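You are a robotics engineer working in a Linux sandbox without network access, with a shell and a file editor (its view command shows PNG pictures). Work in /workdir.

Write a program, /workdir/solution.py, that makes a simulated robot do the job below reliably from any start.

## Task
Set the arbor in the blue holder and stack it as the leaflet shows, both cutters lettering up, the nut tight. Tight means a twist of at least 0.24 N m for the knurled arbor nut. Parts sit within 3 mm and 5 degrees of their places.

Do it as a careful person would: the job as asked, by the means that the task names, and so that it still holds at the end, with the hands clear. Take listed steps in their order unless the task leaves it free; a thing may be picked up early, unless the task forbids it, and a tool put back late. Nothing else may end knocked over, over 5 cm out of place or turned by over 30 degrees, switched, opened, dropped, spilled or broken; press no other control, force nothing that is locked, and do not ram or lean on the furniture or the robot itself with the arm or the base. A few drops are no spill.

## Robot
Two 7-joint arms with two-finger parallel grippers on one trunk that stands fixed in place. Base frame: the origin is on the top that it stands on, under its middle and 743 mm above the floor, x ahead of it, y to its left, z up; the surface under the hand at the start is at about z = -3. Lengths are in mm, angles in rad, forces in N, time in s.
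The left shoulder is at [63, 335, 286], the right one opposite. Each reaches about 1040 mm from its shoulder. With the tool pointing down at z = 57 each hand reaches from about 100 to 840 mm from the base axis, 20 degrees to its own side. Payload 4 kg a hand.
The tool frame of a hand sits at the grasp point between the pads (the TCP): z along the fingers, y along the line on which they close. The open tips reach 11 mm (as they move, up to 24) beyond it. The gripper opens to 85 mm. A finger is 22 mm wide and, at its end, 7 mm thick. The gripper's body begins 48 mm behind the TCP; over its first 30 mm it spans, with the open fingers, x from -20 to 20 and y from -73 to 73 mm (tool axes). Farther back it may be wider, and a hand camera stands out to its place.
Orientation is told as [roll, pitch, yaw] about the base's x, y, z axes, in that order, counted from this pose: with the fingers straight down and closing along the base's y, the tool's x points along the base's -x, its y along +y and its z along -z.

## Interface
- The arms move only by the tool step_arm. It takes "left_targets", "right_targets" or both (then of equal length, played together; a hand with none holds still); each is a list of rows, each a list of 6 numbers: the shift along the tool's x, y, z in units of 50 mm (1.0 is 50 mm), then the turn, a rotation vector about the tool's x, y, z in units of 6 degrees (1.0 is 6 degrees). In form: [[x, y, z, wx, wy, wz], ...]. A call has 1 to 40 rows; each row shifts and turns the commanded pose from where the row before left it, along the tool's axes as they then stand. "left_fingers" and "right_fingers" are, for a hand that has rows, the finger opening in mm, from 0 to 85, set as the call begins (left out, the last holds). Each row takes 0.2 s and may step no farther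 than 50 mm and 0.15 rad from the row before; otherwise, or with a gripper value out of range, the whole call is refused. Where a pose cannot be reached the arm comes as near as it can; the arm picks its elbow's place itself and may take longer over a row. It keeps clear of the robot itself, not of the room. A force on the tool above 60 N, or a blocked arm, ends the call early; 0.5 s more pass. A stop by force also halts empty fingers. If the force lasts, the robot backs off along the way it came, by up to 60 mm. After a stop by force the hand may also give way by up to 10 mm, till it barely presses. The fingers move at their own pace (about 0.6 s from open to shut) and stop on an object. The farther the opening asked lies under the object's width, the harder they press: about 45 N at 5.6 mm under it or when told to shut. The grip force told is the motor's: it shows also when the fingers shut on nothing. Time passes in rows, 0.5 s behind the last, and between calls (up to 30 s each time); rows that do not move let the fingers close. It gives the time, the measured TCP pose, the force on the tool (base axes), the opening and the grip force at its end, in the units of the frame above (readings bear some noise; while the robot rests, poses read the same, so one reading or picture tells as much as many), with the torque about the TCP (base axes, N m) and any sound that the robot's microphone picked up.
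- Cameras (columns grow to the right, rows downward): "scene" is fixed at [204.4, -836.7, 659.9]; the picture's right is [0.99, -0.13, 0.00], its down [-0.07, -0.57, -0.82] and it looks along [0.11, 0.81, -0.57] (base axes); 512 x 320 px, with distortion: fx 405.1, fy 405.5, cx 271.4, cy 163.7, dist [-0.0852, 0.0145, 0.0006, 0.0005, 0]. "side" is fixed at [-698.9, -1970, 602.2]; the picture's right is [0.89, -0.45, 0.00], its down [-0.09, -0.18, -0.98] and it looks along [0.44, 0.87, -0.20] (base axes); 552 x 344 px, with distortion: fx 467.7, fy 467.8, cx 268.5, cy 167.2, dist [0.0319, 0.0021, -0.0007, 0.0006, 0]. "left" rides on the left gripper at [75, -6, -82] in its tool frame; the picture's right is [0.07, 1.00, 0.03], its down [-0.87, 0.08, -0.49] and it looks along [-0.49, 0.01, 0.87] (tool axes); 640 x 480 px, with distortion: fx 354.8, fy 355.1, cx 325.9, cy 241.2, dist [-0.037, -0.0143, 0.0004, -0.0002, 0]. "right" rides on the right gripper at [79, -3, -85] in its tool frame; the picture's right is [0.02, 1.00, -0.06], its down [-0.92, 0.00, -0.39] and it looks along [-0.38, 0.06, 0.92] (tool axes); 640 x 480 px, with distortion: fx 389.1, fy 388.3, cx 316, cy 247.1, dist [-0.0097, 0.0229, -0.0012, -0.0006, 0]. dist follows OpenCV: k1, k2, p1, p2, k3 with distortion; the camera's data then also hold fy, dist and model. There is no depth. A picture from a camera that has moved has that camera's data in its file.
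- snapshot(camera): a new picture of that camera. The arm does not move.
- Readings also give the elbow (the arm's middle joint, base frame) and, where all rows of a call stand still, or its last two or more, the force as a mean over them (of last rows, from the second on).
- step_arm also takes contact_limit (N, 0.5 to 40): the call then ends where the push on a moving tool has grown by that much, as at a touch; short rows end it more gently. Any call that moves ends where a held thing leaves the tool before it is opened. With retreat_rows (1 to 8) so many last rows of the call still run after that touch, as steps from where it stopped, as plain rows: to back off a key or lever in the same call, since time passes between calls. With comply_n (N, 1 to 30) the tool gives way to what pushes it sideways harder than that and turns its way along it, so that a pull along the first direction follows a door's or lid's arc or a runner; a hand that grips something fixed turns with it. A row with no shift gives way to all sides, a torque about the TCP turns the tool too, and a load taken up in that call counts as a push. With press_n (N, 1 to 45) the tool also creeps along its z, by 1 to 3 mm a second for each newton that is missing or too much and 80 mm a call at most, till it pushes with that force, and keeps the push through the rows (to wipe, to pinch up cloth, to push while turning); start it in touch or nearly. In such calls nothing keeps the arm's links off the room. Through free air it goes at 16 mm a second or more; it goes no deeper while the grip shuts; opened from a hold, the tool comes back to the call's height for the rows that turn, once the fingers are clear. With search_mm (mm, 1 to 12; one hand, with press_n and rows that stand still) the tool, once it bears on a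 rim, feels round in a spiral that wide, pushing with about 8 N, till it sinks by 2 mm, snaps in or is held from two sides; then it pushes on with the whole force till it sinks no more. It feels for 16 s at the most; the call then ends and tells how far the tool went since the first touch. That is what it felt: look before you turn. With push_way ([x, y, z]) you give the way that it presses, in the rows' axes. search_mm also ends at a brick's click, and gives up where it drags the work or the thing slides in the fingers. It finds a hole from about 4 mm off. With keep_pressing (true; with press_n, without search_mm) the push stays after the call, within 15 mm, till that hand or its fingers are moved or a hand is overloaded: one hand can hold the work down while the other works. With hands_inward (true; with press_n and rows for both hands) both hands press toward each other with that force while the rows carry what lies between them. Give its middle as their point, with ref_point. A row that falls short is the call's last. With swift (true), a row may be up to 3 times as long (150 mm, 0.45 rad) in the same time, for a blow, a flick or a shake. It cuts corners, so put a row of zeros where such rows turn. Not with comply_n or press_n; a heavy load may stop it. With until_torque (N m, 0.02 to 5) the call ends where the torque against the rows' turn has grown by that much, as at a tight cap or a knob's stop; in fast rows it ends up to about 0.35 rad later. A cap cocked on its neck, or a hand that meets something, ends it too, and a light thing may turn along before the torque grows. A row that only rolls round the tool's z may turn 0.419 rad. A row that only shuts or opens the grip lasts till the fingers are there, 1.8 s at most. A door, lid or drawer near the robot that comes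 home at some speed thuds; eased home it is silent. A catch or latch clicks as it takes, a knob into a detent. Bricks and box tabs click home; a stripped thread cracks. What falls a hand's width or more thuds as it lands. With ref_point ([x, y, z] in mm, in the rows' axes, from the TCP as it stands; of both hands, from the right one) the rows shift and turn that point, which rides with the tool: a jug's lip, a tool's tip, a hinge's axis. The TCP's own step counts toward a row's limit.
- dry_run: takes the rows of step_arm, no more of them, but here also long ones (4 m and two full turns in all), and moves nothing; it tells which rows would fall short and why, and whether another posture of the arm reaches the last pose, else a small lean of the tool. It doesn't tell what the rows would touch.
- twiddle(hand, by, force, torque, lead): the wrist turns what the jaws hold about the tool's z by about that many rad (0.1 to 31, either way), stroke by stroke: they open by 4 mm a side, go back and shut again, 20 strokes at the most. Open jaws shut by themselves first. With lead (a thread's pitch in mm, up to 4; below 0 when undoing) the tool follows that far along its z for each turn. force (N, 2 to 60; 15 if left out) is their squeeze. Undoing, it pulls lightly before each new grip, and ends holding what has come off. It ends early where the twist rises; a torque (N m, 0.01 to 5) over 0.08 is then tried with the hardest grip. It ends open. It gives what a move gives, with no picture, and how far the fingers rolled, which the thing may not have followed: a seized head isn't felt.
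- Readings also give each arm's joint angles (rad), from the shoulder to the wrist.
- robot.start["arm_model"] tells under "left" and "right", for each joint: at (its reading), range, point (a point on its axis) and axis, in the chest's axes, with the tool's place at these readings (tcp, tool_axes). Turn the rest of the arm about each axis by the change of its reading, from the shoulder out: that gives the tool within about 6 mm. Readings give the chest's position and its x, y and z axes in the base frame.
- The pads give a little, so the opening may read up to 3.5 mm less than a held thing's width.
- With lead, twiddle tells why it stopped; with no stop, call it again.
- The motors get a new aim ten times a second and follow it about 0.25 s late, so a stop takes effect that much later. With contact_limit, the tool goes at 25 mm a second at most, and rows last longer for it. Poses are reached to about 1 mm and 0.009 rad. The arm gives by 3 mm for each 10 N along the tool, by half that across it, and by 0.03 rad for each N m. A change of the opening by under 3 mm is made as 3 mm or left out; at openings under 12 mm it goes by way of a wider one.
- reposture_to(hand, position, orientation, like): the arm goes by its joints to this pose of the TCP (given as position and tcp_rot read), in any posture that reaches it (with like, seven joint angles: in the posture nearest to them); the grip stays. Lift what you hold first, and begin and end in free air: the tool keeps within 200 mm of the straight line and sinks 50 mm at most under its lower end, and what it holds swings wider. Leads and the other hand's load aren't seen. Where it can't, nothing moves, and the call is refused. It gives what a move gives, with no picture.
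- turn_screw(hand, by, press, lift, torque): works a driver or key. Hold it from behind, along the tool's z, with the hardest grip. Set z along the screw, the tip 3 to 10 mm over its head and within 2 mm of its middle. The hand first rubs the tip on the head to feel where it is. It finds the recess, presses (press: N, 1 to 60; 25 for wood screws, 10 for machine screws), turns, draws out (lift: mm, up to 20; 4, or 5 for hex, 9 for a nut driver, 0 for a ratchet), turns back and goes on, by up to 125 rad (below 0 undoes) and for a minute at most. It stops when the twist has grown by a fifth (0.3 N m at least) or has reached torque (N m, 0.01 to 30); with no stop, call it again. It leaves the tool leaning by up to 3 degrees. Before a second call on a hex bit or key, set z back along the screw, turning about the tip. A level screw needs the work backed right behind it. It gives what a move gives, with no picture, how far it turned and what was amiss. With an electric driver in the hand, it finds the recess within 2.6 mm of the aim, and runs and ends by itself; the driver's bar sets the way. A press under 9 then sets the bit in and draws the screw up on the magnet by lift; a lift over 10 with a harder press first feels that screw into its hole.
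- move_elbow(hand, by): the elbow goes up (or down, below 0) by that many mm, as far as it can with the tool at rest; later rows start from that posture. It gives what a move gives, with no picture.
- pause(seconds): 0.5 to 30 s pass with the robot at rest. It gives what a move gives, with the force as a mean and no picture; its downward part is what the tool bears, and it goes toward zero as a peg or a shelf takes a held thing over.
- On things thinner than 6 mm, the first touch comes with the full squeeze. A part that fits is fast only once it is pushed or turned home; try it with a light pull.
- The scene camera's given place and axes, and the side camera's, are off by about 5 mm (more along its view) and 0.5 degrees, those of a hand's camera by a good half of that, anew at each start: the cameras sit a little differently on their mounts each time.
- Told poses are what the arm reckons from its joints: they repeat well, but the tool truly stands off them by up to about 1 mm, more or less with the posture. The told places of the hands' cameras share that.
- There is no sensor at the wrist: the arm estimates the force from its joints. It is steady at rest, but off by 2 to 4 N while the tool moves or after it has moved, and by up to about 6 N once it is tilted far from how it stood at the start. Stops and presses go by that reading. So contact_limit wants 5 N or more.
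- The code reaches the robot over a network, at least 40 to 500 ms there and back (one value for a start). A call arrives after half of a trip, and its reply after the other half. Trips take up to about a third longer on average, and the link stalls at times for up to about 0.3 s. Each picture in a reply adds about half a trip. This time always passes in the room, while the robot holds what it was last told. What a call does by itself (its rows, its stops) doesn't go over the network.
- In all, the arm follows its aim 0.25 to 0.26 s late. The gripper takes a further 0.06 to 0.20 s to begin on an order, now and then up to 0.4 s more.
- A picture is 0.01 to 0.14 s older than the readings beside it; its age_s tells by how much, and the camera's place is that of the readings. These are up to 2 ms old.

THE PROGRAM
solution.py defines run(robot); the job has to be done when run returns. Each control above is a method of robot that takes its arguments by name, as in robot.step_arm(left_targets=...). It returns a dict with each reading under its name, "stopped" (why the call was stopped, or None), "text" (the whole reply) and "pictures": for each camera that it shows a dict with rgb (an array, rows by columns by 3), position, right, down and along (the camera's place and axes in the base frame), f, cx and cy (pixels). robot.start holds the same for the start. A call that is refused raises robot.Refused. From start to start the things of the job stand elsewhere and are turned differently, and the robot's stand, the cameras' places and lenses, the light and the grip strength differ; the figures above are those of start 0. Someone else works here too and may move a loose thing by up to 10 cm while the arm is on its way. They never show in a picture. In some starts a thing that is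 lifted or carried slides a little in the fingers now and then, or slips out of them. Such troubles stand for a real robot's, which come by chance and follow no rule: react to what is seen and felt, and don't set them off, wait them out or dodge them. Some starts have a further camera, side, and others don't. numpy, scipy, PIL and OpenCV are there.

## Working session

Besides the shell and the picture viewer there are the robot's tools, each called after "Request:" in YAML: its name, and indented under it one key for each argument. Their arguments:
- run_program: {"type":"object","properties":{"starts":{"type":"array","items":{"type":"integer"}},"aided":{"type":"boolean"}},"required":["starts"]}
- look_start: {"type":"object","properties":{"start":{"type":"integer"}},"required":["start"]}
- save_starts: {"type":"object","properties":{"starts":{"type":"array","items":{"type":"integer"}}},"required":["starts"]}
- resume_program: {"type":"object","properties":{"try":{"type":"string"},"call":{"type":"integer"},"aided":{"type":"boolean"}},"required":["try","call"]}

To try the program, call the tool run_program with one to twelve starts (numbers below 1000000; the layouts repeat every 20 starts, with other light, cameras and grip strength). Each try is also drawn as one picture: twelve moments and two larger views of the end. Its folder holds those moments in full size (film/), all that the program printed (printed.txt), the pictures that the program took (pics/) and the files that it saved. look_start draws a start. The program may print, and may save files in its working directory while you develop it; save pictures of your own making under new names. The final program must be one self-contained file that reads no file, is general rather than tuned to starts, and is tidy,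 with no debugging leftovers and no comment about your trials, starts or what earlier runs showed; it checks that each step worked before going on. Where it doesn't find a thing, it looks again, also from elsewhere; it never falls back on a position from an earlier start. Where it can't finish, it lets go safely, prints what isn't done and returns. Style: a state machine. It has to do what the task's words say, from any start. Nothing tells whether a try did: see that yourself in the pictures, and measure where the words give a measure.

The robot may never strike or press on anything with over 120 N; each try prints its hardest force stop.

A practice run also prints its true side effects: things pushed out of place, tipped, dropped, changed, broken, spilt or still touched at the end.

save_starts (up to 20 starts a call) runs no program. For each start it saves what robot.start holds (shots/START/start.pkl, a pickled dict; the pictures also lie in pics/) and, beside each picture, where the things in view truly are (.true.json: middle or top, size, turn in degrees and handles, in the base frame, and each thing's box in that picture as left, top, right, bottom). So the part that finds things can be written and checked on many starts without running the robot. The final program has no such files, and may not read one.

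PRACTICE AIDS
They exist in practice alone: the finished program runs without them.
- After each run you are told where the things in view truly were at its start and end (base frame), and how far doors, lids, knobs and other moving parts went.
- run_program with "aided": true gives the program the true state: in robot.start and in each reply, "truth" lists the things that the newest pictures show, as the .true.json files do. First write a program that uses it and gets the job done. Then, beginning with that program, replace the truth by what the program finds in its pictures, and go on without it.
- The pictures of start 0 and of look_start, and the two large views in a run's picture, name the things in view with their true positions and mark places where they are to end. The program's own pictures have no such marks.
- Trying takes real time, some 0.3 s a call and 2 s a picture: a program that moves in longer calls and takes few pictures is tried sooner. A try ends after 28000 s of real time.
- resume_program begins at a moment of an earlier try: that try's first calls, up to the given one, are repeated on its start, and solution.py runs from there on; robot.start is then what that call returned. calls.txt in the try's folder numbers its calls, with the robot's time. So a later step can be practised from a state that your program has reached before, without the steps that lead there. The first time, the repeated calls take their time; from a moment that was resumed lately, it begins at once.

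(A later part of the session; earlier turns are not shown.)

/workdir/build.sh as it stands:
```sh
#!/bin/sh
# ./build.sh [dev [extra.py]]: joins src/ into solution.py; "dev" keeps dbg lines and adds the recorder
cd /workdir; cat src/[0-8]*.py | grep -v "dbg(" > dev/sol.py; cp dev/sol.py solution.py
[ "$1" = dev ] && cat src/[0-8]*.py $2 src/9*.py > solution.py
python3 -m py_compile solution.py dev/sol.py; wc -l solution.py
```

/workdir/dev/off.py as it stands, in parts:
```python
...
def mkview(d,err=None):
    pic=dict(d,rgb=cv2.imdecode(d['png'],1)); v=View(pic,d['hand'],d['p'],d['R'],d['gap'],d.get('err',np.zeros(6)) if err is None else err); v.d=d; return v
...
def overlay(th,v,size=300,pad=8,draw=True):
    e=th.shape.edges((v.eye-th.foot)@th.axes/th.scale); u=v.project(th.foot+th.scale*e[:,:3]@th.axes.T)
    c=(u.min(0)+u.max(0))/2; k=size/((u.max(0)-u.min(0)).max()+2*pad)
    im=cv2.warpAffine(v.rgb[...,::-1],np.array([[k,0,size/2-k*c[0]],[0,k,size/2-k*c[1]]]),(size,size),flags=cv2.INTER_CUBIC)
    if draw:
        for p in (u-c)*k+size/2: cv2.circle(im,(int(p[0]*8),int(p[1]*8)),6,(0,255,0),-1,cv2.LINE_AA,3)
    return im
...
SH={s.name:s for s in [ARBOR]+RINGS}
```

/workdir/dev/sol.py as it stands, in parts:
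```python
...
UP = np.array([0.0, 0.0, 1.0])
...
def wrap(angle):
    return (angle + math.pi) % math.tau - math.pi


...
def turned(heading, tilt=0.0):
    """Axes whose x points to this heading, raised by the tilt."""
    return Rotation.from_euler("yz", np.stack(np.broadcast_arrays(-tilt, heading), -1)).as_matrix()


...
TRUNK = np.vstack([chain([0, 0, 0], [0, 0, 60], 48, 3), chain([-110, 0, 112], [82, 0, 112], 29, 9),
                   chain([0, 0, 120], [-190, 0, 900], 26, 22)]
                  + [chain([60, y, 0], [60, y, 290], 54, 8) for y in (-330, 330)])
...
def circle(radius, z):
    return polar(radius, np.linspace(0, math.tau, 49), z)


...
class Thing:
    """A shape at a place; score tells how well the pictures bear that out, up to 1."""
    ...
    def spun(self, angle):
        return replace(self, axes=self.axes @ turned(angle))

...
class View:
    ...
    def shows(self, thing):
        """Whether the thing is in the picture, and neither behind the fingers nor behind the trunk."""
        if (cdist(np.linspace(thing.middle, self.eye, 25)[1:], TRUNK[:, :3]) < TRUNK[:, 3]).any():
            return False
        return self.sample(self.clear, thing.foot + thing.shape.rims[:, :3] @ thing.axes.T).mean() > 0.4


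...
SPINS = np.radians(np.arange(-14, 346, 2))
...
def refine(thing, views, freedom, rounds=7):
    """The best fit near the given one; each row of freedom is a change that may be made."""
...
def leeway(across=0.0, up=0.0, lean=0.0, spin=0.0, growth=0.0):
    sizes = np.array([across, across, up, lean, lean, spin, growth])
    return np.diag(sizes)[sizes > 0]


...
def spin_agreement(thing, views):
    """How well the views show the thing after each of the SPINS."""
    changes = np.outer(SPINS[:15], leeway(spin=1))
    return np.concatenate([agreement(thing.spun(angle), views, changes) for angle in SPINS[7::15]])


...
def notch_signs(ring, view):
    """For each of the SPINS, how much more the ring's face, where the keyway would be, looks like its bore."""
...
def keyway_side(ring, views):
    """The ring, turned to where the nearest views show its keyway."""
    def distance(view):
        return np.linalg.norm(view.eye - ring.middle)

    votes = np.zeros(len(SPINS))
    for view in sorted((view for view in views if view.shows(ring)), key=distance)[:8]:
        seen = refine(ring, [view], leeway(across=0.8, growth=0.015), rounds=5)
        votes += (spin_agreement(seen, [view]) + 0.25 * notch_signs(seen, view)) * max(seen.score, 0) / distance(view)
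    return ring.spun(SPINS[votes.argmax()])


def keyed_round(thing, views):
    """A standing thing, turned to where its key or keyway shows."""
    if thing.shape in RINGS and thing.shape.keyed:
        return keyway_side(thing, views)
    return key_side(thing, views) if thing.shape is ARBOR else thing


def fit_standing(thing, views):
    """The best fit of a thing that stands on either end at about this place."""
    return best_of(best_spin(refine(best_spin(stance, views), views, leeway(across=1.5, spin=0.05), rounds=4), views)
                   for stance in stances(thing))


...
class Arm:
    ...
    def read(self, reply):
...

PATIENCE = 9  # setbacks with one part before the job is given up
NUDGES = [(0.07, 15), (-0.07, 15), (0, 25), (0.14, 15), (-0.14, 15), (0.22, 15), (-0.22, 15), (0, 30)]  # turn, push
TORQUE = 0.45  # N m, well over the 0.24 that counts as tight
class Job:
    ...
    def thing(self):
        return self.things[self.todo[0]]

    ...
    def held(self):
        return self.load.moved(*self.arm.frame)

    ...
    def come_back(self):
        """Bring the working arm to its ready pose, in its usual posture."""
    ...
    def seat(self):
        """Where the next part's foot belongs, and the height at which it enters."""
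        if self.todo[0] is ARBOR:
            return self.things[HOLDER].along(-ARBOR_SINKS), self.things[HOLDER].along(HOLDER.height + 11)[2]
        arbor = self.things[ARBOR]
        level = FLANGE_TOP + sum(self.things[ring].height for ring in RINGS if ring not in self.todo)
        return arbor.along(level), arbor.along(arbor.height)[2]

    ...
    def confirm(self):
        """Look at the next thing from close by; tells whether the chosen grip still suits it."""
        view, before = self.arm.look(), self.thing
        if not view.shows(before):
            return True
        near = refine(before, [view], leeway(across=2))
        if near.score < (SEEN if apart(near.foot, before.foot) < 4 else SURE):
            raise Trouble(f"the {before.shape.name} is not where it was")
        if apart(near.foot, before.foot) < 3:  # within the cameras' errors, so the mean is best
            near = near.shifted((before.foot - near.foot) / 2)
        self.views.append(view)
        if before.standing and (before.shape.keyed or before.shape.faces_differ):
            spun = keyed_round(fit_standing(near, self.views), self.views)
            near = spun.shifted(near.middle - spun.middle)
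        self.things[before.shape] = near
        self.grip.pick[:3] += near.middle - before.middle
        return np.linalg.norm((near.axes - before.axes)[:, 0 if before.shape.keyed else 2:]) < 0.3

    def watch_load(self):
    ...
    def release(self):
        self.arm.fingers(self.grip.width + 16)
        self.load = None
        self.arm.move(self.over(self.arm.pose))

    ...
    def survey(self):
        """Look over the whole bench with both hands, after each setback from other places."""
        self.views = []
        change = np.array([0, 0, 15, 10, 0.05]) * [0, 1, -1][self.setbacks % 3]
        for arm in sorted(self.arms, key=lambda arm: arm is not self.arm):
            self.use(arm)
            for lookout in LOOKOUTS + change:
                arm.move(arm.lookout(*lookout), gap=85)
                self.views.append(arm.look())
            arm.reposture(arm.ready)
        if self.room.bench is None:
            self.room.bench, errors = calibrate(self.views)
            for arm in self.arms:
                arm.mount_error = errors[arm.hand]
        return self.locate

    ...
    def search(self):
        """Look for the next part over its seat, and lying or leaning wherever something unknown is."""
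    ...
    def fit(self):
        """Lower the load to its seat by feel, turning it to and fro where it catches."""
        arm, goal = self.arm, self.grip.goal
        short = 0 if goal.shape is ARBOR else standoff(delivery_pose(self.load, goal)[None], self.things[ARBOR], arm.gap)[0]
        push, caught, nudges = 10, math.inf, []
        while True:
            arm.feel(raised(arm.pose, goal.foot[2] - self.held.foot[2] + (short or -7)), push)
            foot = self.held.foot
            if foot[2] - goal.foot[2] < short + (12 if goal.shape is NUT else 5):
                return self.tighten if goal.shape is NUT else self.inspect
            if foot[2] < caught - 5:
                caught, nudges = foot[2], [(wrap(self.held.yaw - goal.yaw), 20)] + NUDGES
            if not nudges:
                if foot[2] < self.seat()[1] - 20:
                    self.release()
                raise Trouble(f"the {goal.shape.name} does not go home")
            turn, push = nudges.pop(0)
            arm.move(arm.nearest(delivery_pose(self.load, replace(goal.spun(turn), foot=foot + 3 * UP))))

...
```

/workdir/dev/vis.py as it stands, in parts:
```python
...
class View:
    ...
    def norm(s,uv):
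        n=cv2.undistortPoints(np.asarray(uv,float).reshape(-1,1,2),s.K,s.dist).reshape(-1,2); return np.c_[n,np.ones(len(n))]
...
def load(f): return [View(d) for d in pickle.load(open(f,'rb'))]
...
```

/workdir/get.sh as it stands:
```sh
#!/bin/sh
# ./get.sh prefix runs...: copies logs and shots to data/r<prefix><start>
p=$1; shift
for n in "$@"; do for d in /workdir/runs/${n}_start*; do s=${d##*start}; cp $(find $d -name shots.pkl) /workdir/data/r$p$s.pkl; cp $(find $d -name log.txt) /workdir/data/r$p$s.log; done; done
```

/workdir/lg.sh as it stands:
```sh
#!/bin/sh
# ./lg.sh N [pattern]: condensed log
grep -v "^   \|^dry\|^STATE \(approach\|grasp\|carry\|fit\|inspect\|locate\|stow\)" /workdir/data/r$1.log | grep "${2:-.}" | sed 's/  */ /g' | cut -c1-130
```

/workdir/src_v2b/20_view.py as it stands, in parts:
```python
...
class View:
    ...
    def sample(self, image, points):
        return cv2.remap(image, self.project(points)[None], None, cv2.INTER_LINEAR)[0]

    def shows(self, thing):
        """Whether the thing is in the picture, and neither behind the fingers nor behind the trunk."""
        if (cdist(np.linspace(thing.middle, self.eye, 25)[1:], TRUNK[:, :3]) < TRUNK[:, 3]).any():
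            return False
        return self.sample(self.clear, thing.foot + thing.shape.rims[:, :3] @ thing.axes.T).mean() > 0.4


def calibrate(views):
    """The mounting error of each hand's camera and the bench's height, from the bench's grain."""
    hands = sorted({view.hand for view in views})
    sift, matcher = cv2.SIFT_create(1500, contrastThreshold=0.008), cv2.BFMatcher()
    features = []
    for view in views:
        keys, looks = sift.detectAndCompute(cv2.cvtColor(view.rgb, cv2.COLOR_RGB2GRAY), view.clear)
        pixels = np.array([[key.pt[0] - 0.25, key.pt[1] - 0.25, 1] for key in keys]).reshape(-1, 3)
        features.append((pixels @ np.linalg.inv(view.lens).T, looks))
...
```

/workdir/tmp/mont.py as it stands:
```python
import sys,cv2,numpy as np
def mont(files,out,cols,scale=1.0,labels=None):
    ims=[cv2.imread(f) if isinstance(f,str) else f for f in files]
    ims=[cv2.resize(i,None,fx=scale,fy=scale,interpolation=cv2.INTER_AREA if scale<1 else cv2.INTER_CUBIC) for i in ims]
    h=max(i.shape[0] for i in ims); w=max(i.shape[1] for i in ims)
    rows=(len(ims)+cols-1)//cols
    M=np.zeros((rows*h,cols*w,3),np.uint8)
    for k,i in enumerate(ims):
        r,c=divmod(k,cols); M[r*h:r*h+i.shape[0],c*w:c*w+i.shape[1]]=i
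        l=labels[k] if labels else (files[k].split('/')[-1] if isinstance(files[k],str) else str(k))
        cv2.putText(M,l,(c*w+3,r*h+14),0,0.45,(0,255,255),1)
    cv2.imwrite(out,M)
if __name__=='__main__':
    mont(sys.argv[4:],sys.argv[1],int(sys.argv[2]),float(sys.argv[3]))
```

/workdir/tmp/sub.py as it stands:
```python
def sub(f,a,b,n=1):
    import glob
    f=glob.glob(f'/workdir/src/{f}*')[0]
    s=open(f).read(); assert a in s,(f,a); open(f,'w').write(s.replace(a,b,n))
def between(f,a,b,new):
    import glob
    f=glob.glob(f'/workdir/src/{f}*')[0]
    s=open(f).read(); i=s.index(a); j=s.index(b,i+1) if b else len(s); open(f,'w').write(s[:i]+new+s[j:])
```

View /workdir/tmp/m1.png

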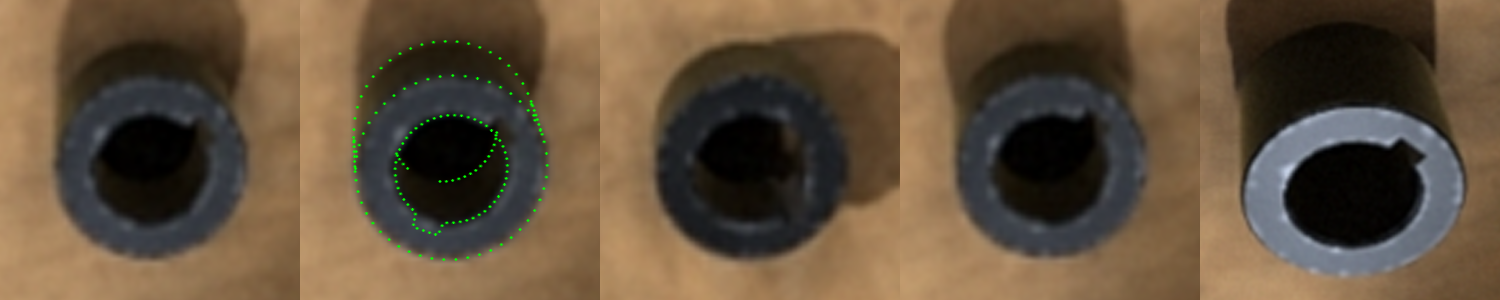

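```bash
cd /workdir && export OMP_NUM_THREADS=1 OPENBLAS_NUM_THREADS=1 && grep -A2 "shot 83" data/rc57.log; cat > tmp/t16.py <<'E'
import sys; sys.path.insert(0,'dev')
from off import *
D=pickle.load(open('data/rc57.pkl','rb'));o=[]
print([(i,d['tag']) for i,d in enumerate(D) if 75<i<84])
I=[i for i,d in enumerate(D[:83]) if d['tag'].startswith('survey')][-20:]
I+=[i for i in range(I[-1]+1,84) if D[i]['tag'].startswith('approach')]+[I[-1]+2]
V=[mkview(D[i]) for i in I]
th=Thing(SH['long collar'],np.array([285.53,246.78,-6.82]),turned(np.radians(19)))
f=fit_standing(th,V);print(f.foot,np.degrees(f.yaw),np.degrees(keyed_round(f,V).yaw))
f=f.spun(-f.yaw)
dist=lambda v:np.linalg.norm(v.eye-f.middle)
for v in sorted((v for v in V if v.shows(f)),key=dist)[:8]:
    s=refine(f,[v],leeway(across=.8,growth=.015),rounds=5)
    a,n=spin_agreement(s,[v]),notch_signs(s,v)
    k=lambda d:np.argmin(abs(wrap(SPINS-np.radians(d))))
    print(v.d['tag'],round(dist(v)),s.foot-f.foot,round(s.score,2),np.degrees(SPINS[[a.argmax(),n.argmax(),(a+.25*n).argmax()]]),(a-a.mean())[[k(21),k(-129)]]*10,n[[k(21),k(-129)]])
    o.append(overlay(s,v,200,draw=False))
cv2.imwrite('tmp/m1.png',np.hstack(o))
E
python3 tmp/t16.py
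```

```text
   shot 83
NEAR [285.62 245.86  -6.82] 0.68
SPUN -129 True 0.49
[(76, 'survey large cutter'), (77, 'survey large cutter'), (78, 'approach large cutter'), (79, 'grasp large cutter'), (80, 'grasp large cutter'), (81, 'carry large cutter'), (82, 'inspect large cutter'), (83, 'approach long collar')]
[285.25 247.52  -6.82] 16.802034520744336 -129.19796547925569
grasp large cutter 278 [-0.69  1.18  0.02] 0.68 [316. 170. 332.] [-0.54 -0.54] [0.11 0.01]
approach long collar 286 [ 0.36 -1.63  0.06] 0.64 [20. 18. 20.] [ 0.41 -0.05] [0.27 0.01]
approach large cutter 348 [-0.42  0.11  0.45] 0.57 [20. 20. 20.] [ 0.53 -0.16] [0.21 0.01]
survey large cutter 452 [0.08 0.04 0.53] 0.6 [22. 20. 20.] [0.3  0.04] [0.38 0.04]
survey large cutter 507 [0.03 0.35 0.65] 0.62 [12. 22. 14.] [ 0.21 -0.15] [ 0.1  -0.08]
survey large cutter 510 [0.51 0.37 0.58] 0.6 [234.  14. 234.] [0.18 0.21] [0.1  0.12]
survey large cutter 522 [-0.01  0.49  0.36] 0.6 [20. 22. 20.] [0.34 0.27] [ 0.18 -0.01]
survey large cutter 534 [0.55 0.28 0.63] 0.59 [12. 44. 44.] [ 0.2  -0.05] [-0.04 -0.07]
```

```bash
cd /workdir && PYTHONPATH=tmp python3 - <<'E'
from sub import *
between('20','    def shows(self, thing):','def calibrate(views):','''    def shows(self, thing, share=0.4):
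        """Whether this share of the thing is in the picture, and neither behind the fingers nor behind the trunk."""
        if (cdist(np.linspace(thing.middle, self.eye, 25)[1:], TRUNK[:, :3]) < TRUNK[:, 3]).any():
            return False
        balls = thing.balls()[:, None]
        return self.sample(self.clear, (balls[..., :3] + balls[..., 3:] * circle(0.9, 0)).reshape(-1, 3)).mean() > share


''')
sub('30','''for view in sorted((view for view in views if view.shows(ring)), key=distance)[:8]:''','''for view in sorted((view for view in views if view.shows(ring, 0.8)), key=distance)[:8]:''')
sub('80','''NUDGES = [(0.07, 15), (-0.07, 15), (0, 25), (0.14, 15), (-0.14, 15), (0.22, 15), (-0.22, 15), (0, 30)]  # turn, push''',
'''NUDGES = [0.07, -0.07, 0, 0.14, -0.14, 0.22, -0.22]  # turns that are tried where a part catches
FIRM_PUSH = 18  # N; a harder one would slide the part in the fingers''')
sub('80','''[(wrap(self.held.yaw - goal.yaw), 20)] + NUDGES''','''[wrap(self.held.yaw - goal.yaw)] + NUDGES''')
sub('80','''            turn, push = nudges.pop(0)
''','''            turn, push = nudges.pop(0), FIRM_PUSH
''')
sub('80','''                if foot[2] < self.seat()[1] - 20:
                    self.release()''','''                if foot[2] < self.seat()[1] - 35:  # well on its way, where it may slide home by itself
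                    self.release()''')
E
cat tmp/sub.py; sed -n '/def shows/,/^def calibrate/p' src/20_view.py; ./build.sh dev; export OMP_NUM_THREADS=1 OPENBLAS_NUM_THREADS=1; python3 tmp/t16.py | head -1; cat tmp/t4.py tmp/t6.py tmp/t3.py
```

```text
def sub(f,a,b,n=1):
    import glob
    f=glob.glob(f'/workdir/src/{f}*')[0]
    s=open(f).read(); assert a in s,(f,a); open(f,'w').write(s.replace(a,b,n))
def between(f,a,b,new):
    import glob
    f=glob.glob(f'/workdir/src/{f}*')[0]
    s=open(f).read(); i=s.index(a); j=s.index(b,i+1) if b else len(s); open(f,'w').write(s[:i]+new+s[j:])
    def shows(self, thing, share=0.4):
        """Whether this share of the thing is in the picture, and neither behind the fingers nor behind the trunk."""
        if (cdist(np.linspace(thing.middle, self.eye, 25)[1:], TRUNK[:, :3]) < TRUNK[:, 3]).any():
            return False
        balls = thing.balls()[:, None]
        return self.sample(self.clear, (balls[..., :3] + balls[..., 3:] * circle(0.9, 0)).reshape(-1, 3)).mean() > share


def calibrate(views):
1641 solution.py
[(76, 'survey large cutter'), (77, 'survey large cutter'), (78, 'approach large cutter'), (79, 'grasp large cutter'), (80, 'grasp large cutter'), (81, 'carry large cutter'), (82, 'inspect large cutter'), (83, 'approach long collar')]
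import sys; sys.path.insert(0,'dev')
from off import *
cv2.setNumThreads(1)
sol.SEEN=0.12
for s in range(int(sys.argv[1]),21,2):
    V,T,z=old(s);F=find([ARBOR]+RINGS+[HOLDER],V,z);o=[]
    for sh in [ARBOR]+RINGS+[HOLDER]:
        f=F.get(sh);t=T.get(TN.get(sh.name))
        if not f:o.append('MISS');continue
        e=''
        if t and apart(t['centre'],f.foot)>2.5:e+=f"!d{apart(t['centre'],f.foot):.0f}"
        if t and sh.keyed and abs(wrap(f.yaw-math.radians(t['yaw'])))>.08:e+=f"!y{math.degrees(wrap(f.yaw-math.radians(t['yaw']))):.0f}"
        if not f.upright:e+='!flip'


        o.append(f'{f.score:.2f}{e}')
    print(s,*o,flush=True)
import sys; sys.path.insert(0,'dev')
from off import *
cv2.setNumThreads(1)
for a in sys.argv[1:]:
    n,k,done=a.split(':');done=int(done);S,z=surveys(n);V=[mkview(d) for d in S[int(k)]]
    V0=[mkview(d,S[1][[x['hand'] for x in S[1]].index(d['hand'])]['err']) for d in S[0]]
    H=find([HOLDER],V0,z)[HOLDER]; del V0
    order=[ARBOR]+RINGS
    for i in (done-1,done):
        if i<0: continue
        sh=order[i];t=time.time()
        seat,top=(H.along(-72),H.along(35)[2]) if i==0 else (H.along(38+sum(r.height for r in RINGS[:i-1])),H.along(138)[2])
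        f=fit_on_axis(sh,V,seat,top)
        print(a,sh.name,'true' if i<done else 'absent',f.middle-seat-UP*sh.height/2,f.upright,round(math.degrees(wrap(f.yaw-H.yaw))),round(f.score,2),f'{time.time()-t:.0f}s',flush=True)
import sys; sys.path.insert(0,'dev')
from off import *
import os
cv2.setNumThreads(1)
sol.VERB=int(os.environ.get('V',0))
o=[]
for a in sys.argv[2:]:
    n,k,names=a.split(':');S,z=surveys(n);D=S[int(k)]
    T=truth(D);T0=truth(S[0]);V=[mkview(d) for d in D]
    fn=f'data/F{n}_{k}.pkl'
    if not os.path.exists(fn): pickle.dump([(f.shape.name,f.foot,f.axes,f.score) for f in find([ARBOR]+RINGS+[HOLDER],V,z).values()],open(fn,'wb'))
    F=[Thing({**SH,'holder':HOLDER}[q[0]],q[1],q[2],1,q[3]) for q in pickle.load(open(fn,'rb')) if q[3]>.36]
    C=Clutter(V,z,F)
    for i in names:
        sh=([ARBOR]+RINGS)[int(i)];t0=T0.get(TN[sh.name]);t=time.time()
        P=C.hiding_places(np.array(t0['centre'] if t0 else [300,0,0]))
        P=P[np.min([f.distance(P+5*UP) for f in F],0)>3]
        fits=rummage(sh,V,P)
        fits.sort(key=lambda x:-x.score.real);f=fits[0];tt=T.get(TN[sh.name])
        print(n,sh.name,len(P),f'{time.time()-t:.0f}s',f.middle.round(),round(math.degrees(math.acos(f.axes[2,2]))),np.array([x.score for x in fits if x is f or apart(x.middle,f.middle)>12][:3]),len(fits),tt and (tt['centre'],tt['tilt']),flush=True)
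        vs=sorted([v for v in V if v.shows(f)],key=lambda v:np.linalg.norm(v.eye-f.foot))
        o.append(np.vstack([overlay(f,v,200) for v in (vs[0],vs[min(2,len(vs)-1)])]))
cv2.imwrite(sys.argv[1],np.hstack(o))
```

```bash
cd /workdir && PYTHONPATH=tmp python3 - <<'E'
from sub import *
sub('80','''        return np.linalg.norm((near.axes - before.axes)[:, 0 if before.shape.keyed else 2:]) < 0.3
''','''        if np.linalg.norm((near.axes - before.axes)[:, 0 if before.shape.keyed else 2:]) < 0.3:
            return True
        self.setbacks += 1
        return False
''')
sub('80','PATIENCE = 9','PATIENCE = 12')
E
./build.sh dev; export OMP_NUM_THREADS=1 OPENBLAS_NUM_THREADS=1; python3 tmp/t16.py | sed -n 2p; (python3 tmp/t4.py 1 > tmp/o1.txt & python3 tmp/t4.py 2 > tmp/o2.txt; wait); sort -n tmp/o1.txt tmp/o2.txt
```

```text
1644 solution.py
[285.25 247.52  -6.82] 16.802034520744336 18.802034520744336
1 0.54 0.43 0.50 0.53 0.49 0.52 0.62 0.54
2 0.55 0.49 0.53 0.45 0.43 0.46 0.59 0.49
3 0.46 0.47 0.49 0.48 0.43 0.51 0.54 0.47
4 0.47 0.49 0.53 0.51 0.49 0.48 0.62 0.54
5 0.51 0.51 0.52 0.50 0.44 0.48 0.59 0.48
6 0.49 0.45 0.48 0.40 0.43 0.53 0.66 0.51
7 0.54 0.49 0.49 0.50 0.46 0.53 0.58 0.53
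8 0.51 0.45 0.49 0.41 0.48 0.48 0.56 0.50
9 0.55 0.51 0.51 0.49 0.50 0.54 0.58 0.52
10 0.52 0.49 0.50 0.53 0.40 0.47 0.54 0.52
11 0.51 0.45 0.51 0.37 0.38 0.45 0.66 0.55
12 0.43 0.44 0.38 0.41 0.38 0.37 0.54 0.45
13 0.46 0.45 0.47 0.45 0.40 0.44 0.59 0.48
14 0.51 0.54 0.52 0.40 0.44 0.50 0.66 0.51
15 0.53 0.42 0.48 0.42 0.41 0.48 0.58 0.49
16 0.46 0.47 0.43 0.50 0.44 0.50 0.56 0.51
17 0.45 0.46 0.43 0.46 0.52 0.45 0.62 0.49
18 0.56 0.50 0.51 0.49 0.48 0.61 0.60 0.51
19 0.48 0.51 0.47 0.43 0.49 0.52 0.64 0.51
20 0.43 0.45 0.40 0.46 0.44 0.45 0.49 0.49
```

Request:
resume_program:
  try: "022_start60"
  call: 99

```text
start 60: the program ran to its end; ended at 1550 s after 445 calls; force stops 0; side effects: none; picture: runs/033_start60/film.png
truly, at the start (base frame, mm): 
truly, at the end (base frame, mm): stub arbor middle [307.0, -98.0, 30.0], turned 102.0 degrees; large slab cutter middle [307.0, -99.0, 59.0], turned 99.0 degrees; long collar middle [307.0, -99.0, 81.0], turned 106.0 degrees; small slab cutter middle [307.0, -98.0, 101.0], turned 101.0 degrees; running bush middle [307.0, -98.0, 118.0], turned -113.0 degrees; knurled arbor nut middle [307.0, -98.0, 133.0], turned 147.0 degrees
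survey: the left hand did not arrive: stopped in row 8 (left hand): the arm was blocked (upper arm on something outside); the commanded pose is now the measured one
park: the left hand has lost what it held
grasp: the right hand has lost what it held
The arbor is stacked and its nut is tight.
real 1069 pics 148
```

Request:
resume_program:
  try: "020_start36"
  call: 208

```text
start 36: the program ran to its end; ended at 2299 s after 713 calls; force stops 0; side effects: arbor collar short on the floor; arbor cutter big was dropped, not set down; arbor was dropped, not set down; arbor collar long was dropped, not set down; arbor nut was dropped, not set down; picture: runs/034_start36/film.png
truly, at the start (base frame, mm): stub arbor middle [411.0, -20.0, 97.0], turned -48.0 degrees; short collar middle [159.0, -164.0, -2.0], turned -85.0 degrees; large slab cutter middle [369.0, 292.0, 4.0], turned 166.0 degrees; long collar middle [219.0, 27.0, 1.0], turned -25.0 degrees; small slab cutter middle [319.0, -166.0, 2.0], turned 147.0 degrees; running bush middle [351.0, 96.0, -1.0], turned 69.0 degrees; knurled arbor nut middle [217.0, -109.0, 0.0], turned -108.0 degrees; arbor block middle [470.0, 172.0, 19.0], turned -165.0 degrees; leaflet middle [567.0, -117.0, 120.0], turned -128.0 degrees; anti-seize paste tin middle [800.0, 103.0, 21.0], turned -174.0 degrees
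truly, at the end (base frame, mm): stub arbor middle [291.0, 33.0, 25.0], turned -132.0 degrees; short collar middle [-3534.0, 2852.0, -742.0], turned 162.0 degrees; large slab cutter middle [305.0, 300.0, 17.0], turned 119.0 degrees; long collar middle [434.0, 158.0, 1.0], turned -44.0 degrees; small slab cutter middle [320.0, -168.0, 2.0], turned 141.0 degrees; running bush middle [382.0, 105.0, -1.0], turned 73.0 degrees; knurled arbor nut middle [584.0, 64.0, 7.0], turned 55.0 degrees
approach: the short collar is not where it was
approach: the short collar is not where it was
search: the short collar is not to be seen
approach: the short collar is not where it was
search: the short collar is not to be seen
approach: the short collar is not where it was
approach: the short collar is not where it was
choose: there is no way to take the short collar
search: the short collar is not to be seen
approach: the short collar is not where it was
choose: there is no way to take the short collar
search: the short collar is not to be seen
Not done, still to be fitted: short collar, large cutter, long collar, small cutter, running bush, nut
real 1701 pics 271
```

```bash
cd /workdir
./get.sh c 033 034; f() { grep -v TXT | sed 's/  */ /g' | cut -c1-230; }; grep -n "blocked" data/rc60.log | head; grep -B22 -A10 "blocked" data/rc60.log | grep -v shot | f | head -50; ./lg.sh c60 "choose\|GRIP\|TROUBLE\|SEARCH\|PARK\|TWIST" | cut -c1-100
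```

```text
171:   t582.9 l [283.3 225.3 411. ] [-0.492, 0.058] lean -0.002 g 85.3 F [-0.3  1.2  0.5] T [-0.08 -0.07  0.08] q [ 1.67 -0.39  0.76  1.72  0.29  1.65 -0.42] stopped in row 8 (left hand): the arm was blocked (upper arm on something outside); the commanded pose is now  
173:TROUBLE the left hand did not arrive: stopped in row 8 (left hand): the arm was blocked (upper arm on something outside); the commanded pose is now the measured one
LOAD [-7.59 -0.37 6.82] [-0.23 3.5 0.29] 0.19 0.64 SLID
 t544.9 l [390.3 -0.1 187.5] [-0.002, 0.002] lean 0.000 g 12.0 F [-1.9 0.9 -0.3] T [-0.17 -0.34 -0.04] q [ 1.37 0.62 0.94 1.65 -0.53 1.16 -0.29] 
 t547.1 l [390.4 -0.1 187.7] [-0.002, 0.004] lean 0.002 g 12.0 F [-1.2 1.3 0.1] T [-0.28 -0.25 0.23] q [ 1.04 0.5 0.38 1.64 -0.21 1.05 -0.59] 
LOAD [ 1.33 -0.02 -2.86] [ 1.39 3.25 -0.74] 0.68 0.83 
 t554.1 l [389.8 0.5 62.1] [-0.002, 0.002] lean 0.000 g 12.0 F [-1.1 1.1 -0.5] T [ 0.03 -0.33 0.22] q [ 0.98 0.69 0.3 1.78 -0.29 0.72 -0.52] 
 t558.6 l [390. -1.3 41.9] [0.008, -0.002] lean -0.002 g 12.0 F [ 0.1 -0.4 3.9] T [-0.09 -0.19 0.15] q [ 0.97 0.73 0.29 1.78 -0.31 0.68 -0.52] 
PARK [-0.53 -0.86 -5.34]
 t560.5 l [389.9 -1.7 40.1] [0.008, -0.002] lean -0.002 g 28.4 F [-1.6 0.2 1. ] T [-0.1 -0.29 -0.03] q [ 0.97 0.73 0.29 1.78 -0.31 0.68 -0.52] 
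 t562.6 l [390.4 -0.6 187.1] [0.007, -0.009] lean 0.003 g 28.4 F [-0.9 0.2 -0.9] T [ 0.11 -0.23 0.19] q [ 1.01 0.5 0.35 1.62 -0.2 1.06 -0.61] 
STATE survey short collar
 t566.9 l [234.4 114. 444.9] [1.919, 0.051] lean 0.002 g 85.3 F [-2. -0.4 -0.3] T [ 0. -0.32 -0.06] q [ 1.45 -0.07 0.5 1.48 0.05 1.77 -2.87] 
 t569.9 l [223. 332. 415.1] [2.001, 0.445] lean -0.001 g 85.3 F [-0.7 -1.5 0.2] T [ 0.22 -0.34 -0.1 ] q [ 1.39 -0.24 0.67 1.77 0.34 1.97 -2.69] 
 t572.7 l [313.9 353. 415.3] [1.403, 0.459] lean -0.003 g 85.3 F [-1.9 0.9 -0.1] T [-0.1 -0.29 -0.07] q [ 1.55 -0.27 0.82 1.76 0.58 1.81 -2.1 ] 
 t576.4 l [403.6 159.1 385.8] [0.348, 0.602] lean 0.002 g 85.3 F [-1.7 2.4 0.4] T [-0.5 -0.1 -0.24] q [ 1.83 -0.09 0.85 1.84 0.69 1.27 -1.5 ] 
 t579.2 l [295.1 62.5 325.1] [0.172, 0.047] lean 0.004 g 85.3 F [-0.5 1.9 0.9] T [-0.23 0.01 0.13] q [ 1.71 0.12 0.94 1.72 -0.06 1.32 -0.93] 
 t582.9 l [283.3 225.3 411. ] [-0.492, 0.058] lean -0.002 g 85.3 F [-0.3 1.2 0.5] T [-0.08 -0.07 0.08] q [ 1.67 -0.39 0.76 1.72 0.29 1.65 -0.42] stopped in row 8 (left hand): the arm was blocked (upper arm on something outside); t
TROUBLE the left hand did not arrive: stopped in row 8 (left hand): the arm was blocked (upper arm on something outside); the commanded pose is now the measured one
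STATE recover short collar
 t584.9 l [283.4 225.1 410.9] [-0.492, 0.058] lean -0.002 g 23.7 F [-0.2 1.2 0.5] T [-0.09 -0.07 0.08] q [ 1.68 -0.39 0.76 1.72 0.29 1.65 -0.42] 
 t588.0 l [309.6 50. 329.5] [-0.8, 0.0] lean 0.000 g 23.7 F [-0.8 -0.2 1. ] T [ 0.16 -0.12 0.26] q [ 1.71 0.24 1.1 1.64 -0.21 1.4 0.22] 
 t592.0 l [309.9 49.8 329.4] [-0.8, -0.002] lean 0.002 g 23.7 F [-1. 1.3 -0.3] T [-0.06 -0.22 0.04] q [ 0.84 0.16 -0. 1.61 -0. 1.37 -0.04] 
STATE survey short collar
 t597.0 l [239.7 84.8 415.6] [1.571, -0.049] lean 0.003 g 85.3 F [-0.6 -0.6 0.2] T [-0.03 -0.09 0.17] q [ 0.92 -0.05 0.01 1.57 -0.03 1.59 -2.48] 
SEARCH [306.53 -98.35 30.09] [0. 0. 1.] 101 0.53
STATE choose short collar
SEARCH [ 35.03 -49.45 11.16] [-0.44 -0.9 -0.03] -33 0.33
SEARCH [ 35.09 -49.47 11.16] [0.43 0.9 0.03] -26 0.32
SEARCH [ 553.28 -211.54 21.29] [-0.51 -0.12 0.85] -89 0.22
SEARCH [504.7 -4.3 16.58] [-0.4 0.9 0.16] -111 0.19
STATE choose short collar
GRIP left 119 [ 60.48 -61.86 24.11 -3.6 0.9 ] 24.0 via the bench
PARK [-0.53 -0.86 -5.34]
TROUBLE the left hand did not arrive: stopped in row 8 (left hand): the arm was blocked (upper arm o
SEARCH [366.24 -1.2 10.98] [ 0.02 -1. -0.01] 2 0.45
SEARCH [481.12 98.86 6.93] [-0.16 0.96 -0.23] 10 0.14
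SEARCH [361.09 101.37 15.67] [ 0.66 -0.75 -0.04] 41 0.05
SEARCH [111.7 297.28 7.37] [ 0.94 -0.04 -0.35] 89 0.03
STATE choose short collar
GRIP left 41 [366.5 -17.09 25.87 -1.55 -0.41] 54.0 via the bench
TROUBLE the left hand has lost what it held
STATE choose short collar
GRIP right 3 [ 396.3 -164.18 23.45 -1.5 0. ] 54.0 straight
STATE choose large cutter
GRIP right 2 [162.93 229.98 26.12 6.38 0. ] 76.0 straight
STATE choose long collar
GRIP right 3 [ 340.38 -240.62 23.45 5.5 0. ] 54.0 straight
TROUBLE the right hand has lost what it held
STATE choose long collar
GRIP left 2 [ 271.77 -261.65 23.45 -1.24 0. ] 54.0 straight
STATE choose small cutter
GRIP right 3 [ 361.69 -317.63 22.67 4.16 0. ] 66.0 straight
STATE choose running bush
GRIP right 11 [ 335.51 -170.6 25.04 5.47 -0.3 ] 60.0 straight
STATE choose nut
GRIP left 0 [ 254.23 -236.67 22.81 2.91 0. ] 60.0 straight
TWIST None 6.6 6.3
TWIST None 5.2 3.9
TWIST None 2.0 1.5
TWIST the twist at the wrist rose to the torque asked for 1.0 -0.3
STATE choose 
```

```bash
cd /workdir && PYTHONPATH=tmp python3 - <<'E'
from sub import *
sub('80','''        change = np.array([0, 0, 15, 10, 0.05]) * [0, 1, -1][self.setbacks % 3]
''','''        change = np.array([0, 0, 15, 10, 0.05]) * [0, 1, -1][self.setbacks % 3]
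        if self.arm:
            self.come_back()
''')
E
./build.sh dev
```

```text
1646 solution.py
```

Request:
resume_program:
  try: "020_start32"
  call: 202

```text
start 32: the program ran to its end; ended at 2850 s after 1018 calls; force stops 0; side effects: arbor cutter big was dropped, not set down; arbor cutter small was dropped, not set down; arbor bush was dropped, not set down; arbor nut was dropped, not set down; arbor collar long was dropped, not set down; picture: runs/035_start32/film.png
truly, at the start (base frame, mm): stub arbor middle [361.0, 9.0, 101.0], turned -19.0 degrees; short collar middle [242.0, -128.0, 2.0], turned 124.0 degrees; large slab cutter middle [413.0, 75.0, 9.0], turned 87.0 degrees; long collar middle [263.0, 99.0, 6.0], turned 10.0 degrees; small slab cutter middle [173.0, -45.0, 6.0], turned -171.0 degrees; running bush middle [403.0, -74.0, 3.0], turned -77.0 degrees; knurled arbor nut middle [446.0, 153.0, 5.0], turned -88.0 degrees; arbor block middle [414.0, 307.0, 23.0], turned -140.0 degrees; leaflet middle [611.0, -17.0, 139.0], turned -103.0 degrees; anti-seize paste tin middle [716.0, 399.0, 29.0], turned -78.0 degrees
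truly, at the end (base frame, mm): stub arbor middle [325.0, 92.0, 29.0], turned 78.0 degrees; short collar middle [325.0, 92.0, 40.0], turned 77.0 degrees; large slab cutter middle [325.0, 92.0, 59.0], turned 76.0 degrees; long collar middle [325.0, 92.0, 81.0], turned 76.0 degrees; small slab cutter middle [325.0, 92.0, 100.0], turned 78.0 degrees; running bush middle [325.0, 92.0, 117.0], turned 58.0 degrees; knurled arbor nut middle [325.0, 92.0, 133.0], turned 6.0 degrees
park: the right hand has lost what it held
grasp: the long collar is not where it was
search: the nut is not to be seen
grasp: the right hand has lost what it held
The arbor is stacked and its nut is tight.
real 2602 pics 345
```

```bash
cd /workdir; ./get.sh e 035; ./lg.sh e32 "choose\|GRIP\|TROUBLE\|SEARCH\|PARK\|UPEND" | awk '/^SEARCH/{if(n++>=1)next;print;next}{n=0;print}' | grep -v "^STATE choose $" | cut -c1-90; export OMP_NUM_THREADS=1 OPENBLAS_NUM_THREADS=1; cat > tmp/t17.py <<'E'
import sys; sys.path.insert(0,'dev')
from off import *
import re
o=[]
for n in sys.argv[1:]:
    D=pickle.load(open(f'data/r{n}.pkl','rb'));h=np.array(re.search(r'FOUND holder \[([^]]*)',open(f'data/r{n}.log').read()).group(1).split(),float)
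    for name,z in (('large cutter',50),('small cutter',94)):
        d=[d for d in D if d['tag']=='inspect '+name][-1]
        e=[d for d in D if d['tag']=='carry '+name][-1];sh=SH[name]
        o.append(overlay(Thing(sh,h+UP*153,np.eye(3)),mkview(e),220,draw=False))
o+=[o[0]*0]*(-len(o)%min(len(o),6))
cv2.imwrite('tmp/m1.png',np.vstack([np.hstack(o[i:i+6]) for i in range(0,len(o),6)]))
E
python3 tmp/t17.py e32 d57 d44; mv data/re32.log data/rc32b.log; mv data/re32.pkl data/rc32b.pkl
```

```text
SEARCH [235.7 -49.27 11.72] [-0.99 0.11 0.04] -31 0.42
STATE choose arbor
GRIP left 16 [171.16 -42.05 22.3 -0.11 0. ] 43 via the bench
UPENDED [ 7.99 -2.55 5.84] [-0.14 -0. -0.99] 0.654844249797196
PARK [-1.04 0.94 -0.53]
STATE choose arbor
GRIP left 0 [419.89 0.19 180.09 5.73 0. ] 42.0 straight
STATE choose short collar
SEARCH [ 128.12 -134.07 9.69] [ 0.99 -0.11 0.01] 86 0.39
STATE choose short collar
GRIP left 19 [ 143.78 -135.75 24.8 -0.11 -0.39] 54.0 via the bench
PARK [ 0.31 -0.72 6.32]
STATE choose short collar
GRIP left 3 [420. 0.01 22.4 -2.28 0. ] 54.0 straight
STATE choose large cutter
SEARCH [469.68 94.32 21.74] [ 0.55 -0.83 0.01] 34 0.39
STATE choose large cutter
GRIP right 41 [466.06 99.8 31.47 2.15 -0.01] 76.0 via the bench
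PARK [0.05 0.77 0.5 ]
SEARCH [420.69 -0.07 21.06] [-0.17 0.99 -0.02] -171 0.39
STATE choose large cutter
GRIP right 23 [418.31 13.57 28.03 1.74 -0.42] 76.0 via the bench
TROUBLE the right hand has lost what it held
STATE choose large cutter
GRIP left 4 [294.38 14.1 25.06 3.92 0. ] 76.0 straight
STATE choose long collar
SEARCH [318.07 550.62 8.75] [-0.96 0.27 -0.04] -113 0.36
STATE choose long collar
GRIP left 19 [329.58 547.34 24.76 6.01 -0.36] 54.0 via the bench
PARK [ 0.55 -0.43 -0.06]
SEARCH [418.36 -2.67 8.68] [-0.51 -0.86 -0.02] -30 0.44
STATE choose long collar
GRIP left 20 [411.98 -13.4 24.82 -2.11 -0.42] 54.0 via the bench
TROUBLE the long collar is not where it was
SEARCH [418.32 -2.45 9.55] [-0.51 -0.86 -0.02] -28 0.43
STATE choose long collar
GRIP left 36 [426.24 10.87 24.47 1.03 -0.6 ] 54.0 via the bench
PARK [-0.24 -0.75 -0.31]
SEARCH [273.81 -32.13 9.05] [ 0.19 -0.98 0.01] 8 0.46
STATE choose long collar
GRIP left 19 [276.08 -44.18 24.8 -1.38 -0.39] 54.0 via the bench
PARK [-0.53 0.09 -3.63]
STATE choose long collar
GRIP left 0 [450.02 120. 22.41 7.65 0. ] 54.0 straight
STATE choose long collar
GRIP left 0 [449.85 119.23 22.41 1.35 0. ] 54.0 straight
STATE choose small cutter
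GRIP left 0 [ 201.08 -225.55 21.61 5.16 0. ] 66.0 straight
STATE choose running bush
GRIP left 0 [ 382.02 -110.88 21.75 4. 0. ] 60.0 straight
STATE choose nut
GRIP left 59 [593.73 295.88 24.22 1.44 -0.4 ] 60.0 via the bench
PARK [ 0.07 -0.67 -0.35]
SEARCH [445.49 -9.73 11.89] [-0.5 -0.87 0.01] 42 0.26
TROUBLE the nut is not to be seen
SEARCH [442.52 -14.29 13.79] [0.51 0.86 0.02] -72 0.34
STATE choose nut
GRIP right 52 [442.52 -14.29 34.55 2.6 0. ] 43.0 via the bench
PARK [0.2 0.33 0.46]
SEARCH [393.08 -87.76 14.2 ] [ 0.65 -0.76 0.02] 81 0.31
STATE choose nut
GRIP right 40 [389.64 -83.76 26.05 2.28 -0.02] 60.0 via the bench
TROUBLE the right hand has lost what it held
STATE choose nut
GRIP left 44 [ 453.41 -158.74 21.75 2.95 0. ] 60.0 straight
```

View /workdir/tmp/m1.png

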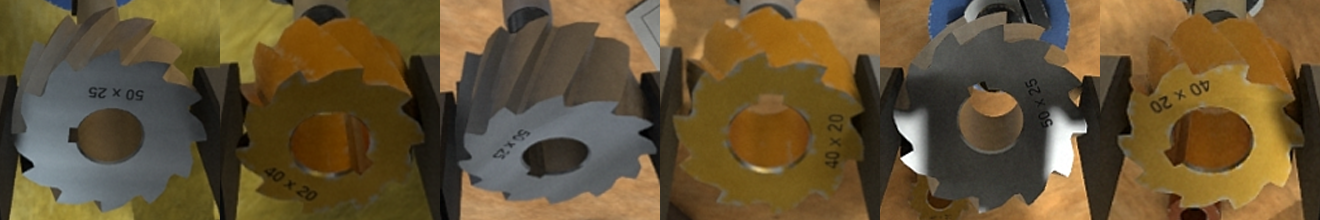

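```bash
cd /workdir && awk '/STATE choose long collar/,/STATE choose small/' data/rc32b.log | awk '/STATE survey/{s=1} /STATE choose/{s=0} !s' | grep "GRIP\|NEAR\|BASE\|LOAD\|PARK\|shot\|TROUBLE" | sed 's/  */ /g' | tr '\n' ' ' | sed 's/GRIP/\nGRIP/g'; echo;  awk '/STATE choose nut/,0' data/rc32b.log | awk '/STATE survey/{s=1} /STATE choose/{s=0} !s' | grep "GRIP\|NEAR\|BASE\|LOAD\|PARK\|shot\|TROUBLE" | sed 's/  */ /g' | tr '\n' ' ' | sed 's/GRIP/\nGRIP/g'
```

```text
GRIP left 19 [329.58 547.34 24.76 6.01 -0.36] 54.0 via the bench  shot 154 NEAR [325.9 547.45 9.09] 0.47  shot 155 NEAR [322.55 548.05 9.09] 0.47  shot 156 BASE [ 2.13 0.57 -2. ] [-2.52 -0.58 0.72] 0.56  shot 157 LOAD [-0.26 0.26 1.05] [ 9.34 0.14 -3.65] 0.54 0.55   shot 158 LOAD [-0.01 -0.47 0.16] [ 0.24 -0.18 -0.33] 0.54 0.53  PARK [ 0.55 -0.43 -0.06] 
GRIP left 20 [411.98 -13.4 24.82 -2.11 -0.42] 54.0 via the bench  shot 179 NEAR [423.49 7.01 8.83] 0.54  shot 180 NEAR [425.11 10.86 8.83] 0.36 TROUBLE the long collar is not where it was 
GRIP left 36 [426.24 10.87 24.47 1.03 -0.6 ] 54.0 via the bench  shot 201 NEAR [423.05 5.23 9.72] 0.47  shot 202 NEAR [421.59 3.01 9.72] 0.49  shot 203 BASE [ 0.39 0.53 -1.28] [-1.81 -0.17 0.63] 0.65  shot 204 LOAD [-0.13 -0.43 1.14] [ 2.38 0.08 -1.63] 0.66 0.66   shot 205 LOAD [-0.16 -0.31 0.65] [ 1.99 -0.39 -1.32] 0.66 0.67  PARK [-0.24 -0.75 -0.31] 
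GRIP left 19 [276.08 -44.18 24.8 -1.38 -0.39] 54.0 via the bench  shot 226 NEAR [271.62 -21.79 8.98] 0.5  shot 227 NEAR [270.55 -18.92 8.98] 0.44  shot 228 BASE [ 1.79 0.39 -1.62] [ 1.56 0.98 -0.16] 0.58  shot 229 LOAD [ 0.03 -0.02 0.01] [ 1.3 -0.09 -0.86] 0.6 0.6   shot 230 LOAD [-0.26 0.19 0.31] [-1.21 -0.34 0.3 ] 0.63 0.63  PARK [-0.53 0.09 -3.63] 
GRIP left 0 [450.02 120. 22.41 7.65 0. ] 54.0 straight  shot 231 NEAR [449.68 118.47 -3.69] 0.55 
GRIP left 0 [449.85 119.23 22.41 1.35 0. ] 54.0 straight  shot 232 NEAR [449.64 118.42 -3.69] 0.66  shot 233 NEAR [449.77 118.8 -3.69] 0.53  shot 234 BASE [-1.99 0.67 2.13] [ 0.07 -0.99 -2.4 ] 0.54  shot 235 LOAD [ 0.33 -0.27 0.08] [-0.6 -0.87 0.29] 0.49 0.51   shot 236 

GRIP left 59 [593.73 295.88 24.22 1.44 -0.4 ] 60.0 via the bench  shot 247 NEAR [593.04 289.26 13.29] 0.6  shot 248 NEAR [592.64 289.06 13.29] 0.48  shot 249 BASE [-1.15 0.47 0.89] [-0.18 -1.3 0.08] 0.52  shot 250 LOAD [-0.96 -0.17 2.57] [ 0.54 1.83 -0.22] 0.46 0.46   shot 251 LOAD [0.03 0.06 0.12] [-0.2 0.14 0.08] 0.51 0.51  PARK [ 0.07 -0.67 -0.35] 
GRIP right 52 [442.52 -14.29 34.55 2.6 0. ] 43.0 via the bench  shot 292 NEAR [438.05 -21.46 13.63] 0.65  shot 293 NEAR [437.73 -21.3 13.63] 0.5  shot 294 BASE [ 0.87 0.18 -0.94] [-1.07 -0.02 -1.03] 0.48  shot 295 LOAD [-0.05 0.1 2.38] [-0.19 -0.02 -0.61] 0.5 0.55   shot 296 LOAD [0.43 0.23 2.37] [1.91 0.01 0.95] 0.41 0.53 SLID PARK [0.2 0.33 0.46] 
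GRIP right 40 [389.64 -83.76 26.05 2.28 -0.02] 60.0 via the bench  shot 317 NEAR [387.03 -81.17 14.01] 0.48  shot 318 NEAR [386.57 -80.85 14.01] 0.46  shot 319 BASE [-0.02 0.4 0.56] [0. 1.75 0.38] 0.5 TROUBLE the right hand has lost what it held 
GRIP left 44 [ 453.41 -158.74 21.75 2.95 0. ] 60.0 straight  shot 340 NEAR [ 453.66 -158.15 -3.71] 0.68  shot 341 NEAR [ 453.53 -157.83 -3.71] 0.64  shot 342 BASE [-0.37 0.54 0.43] [-0.53 -0.15 -0. ] 0.65  shot 343 LOAD [ 0.13 -0.46 0.22] [0.41 0.01 0. ] 0.68 0.67   shot 344 
```

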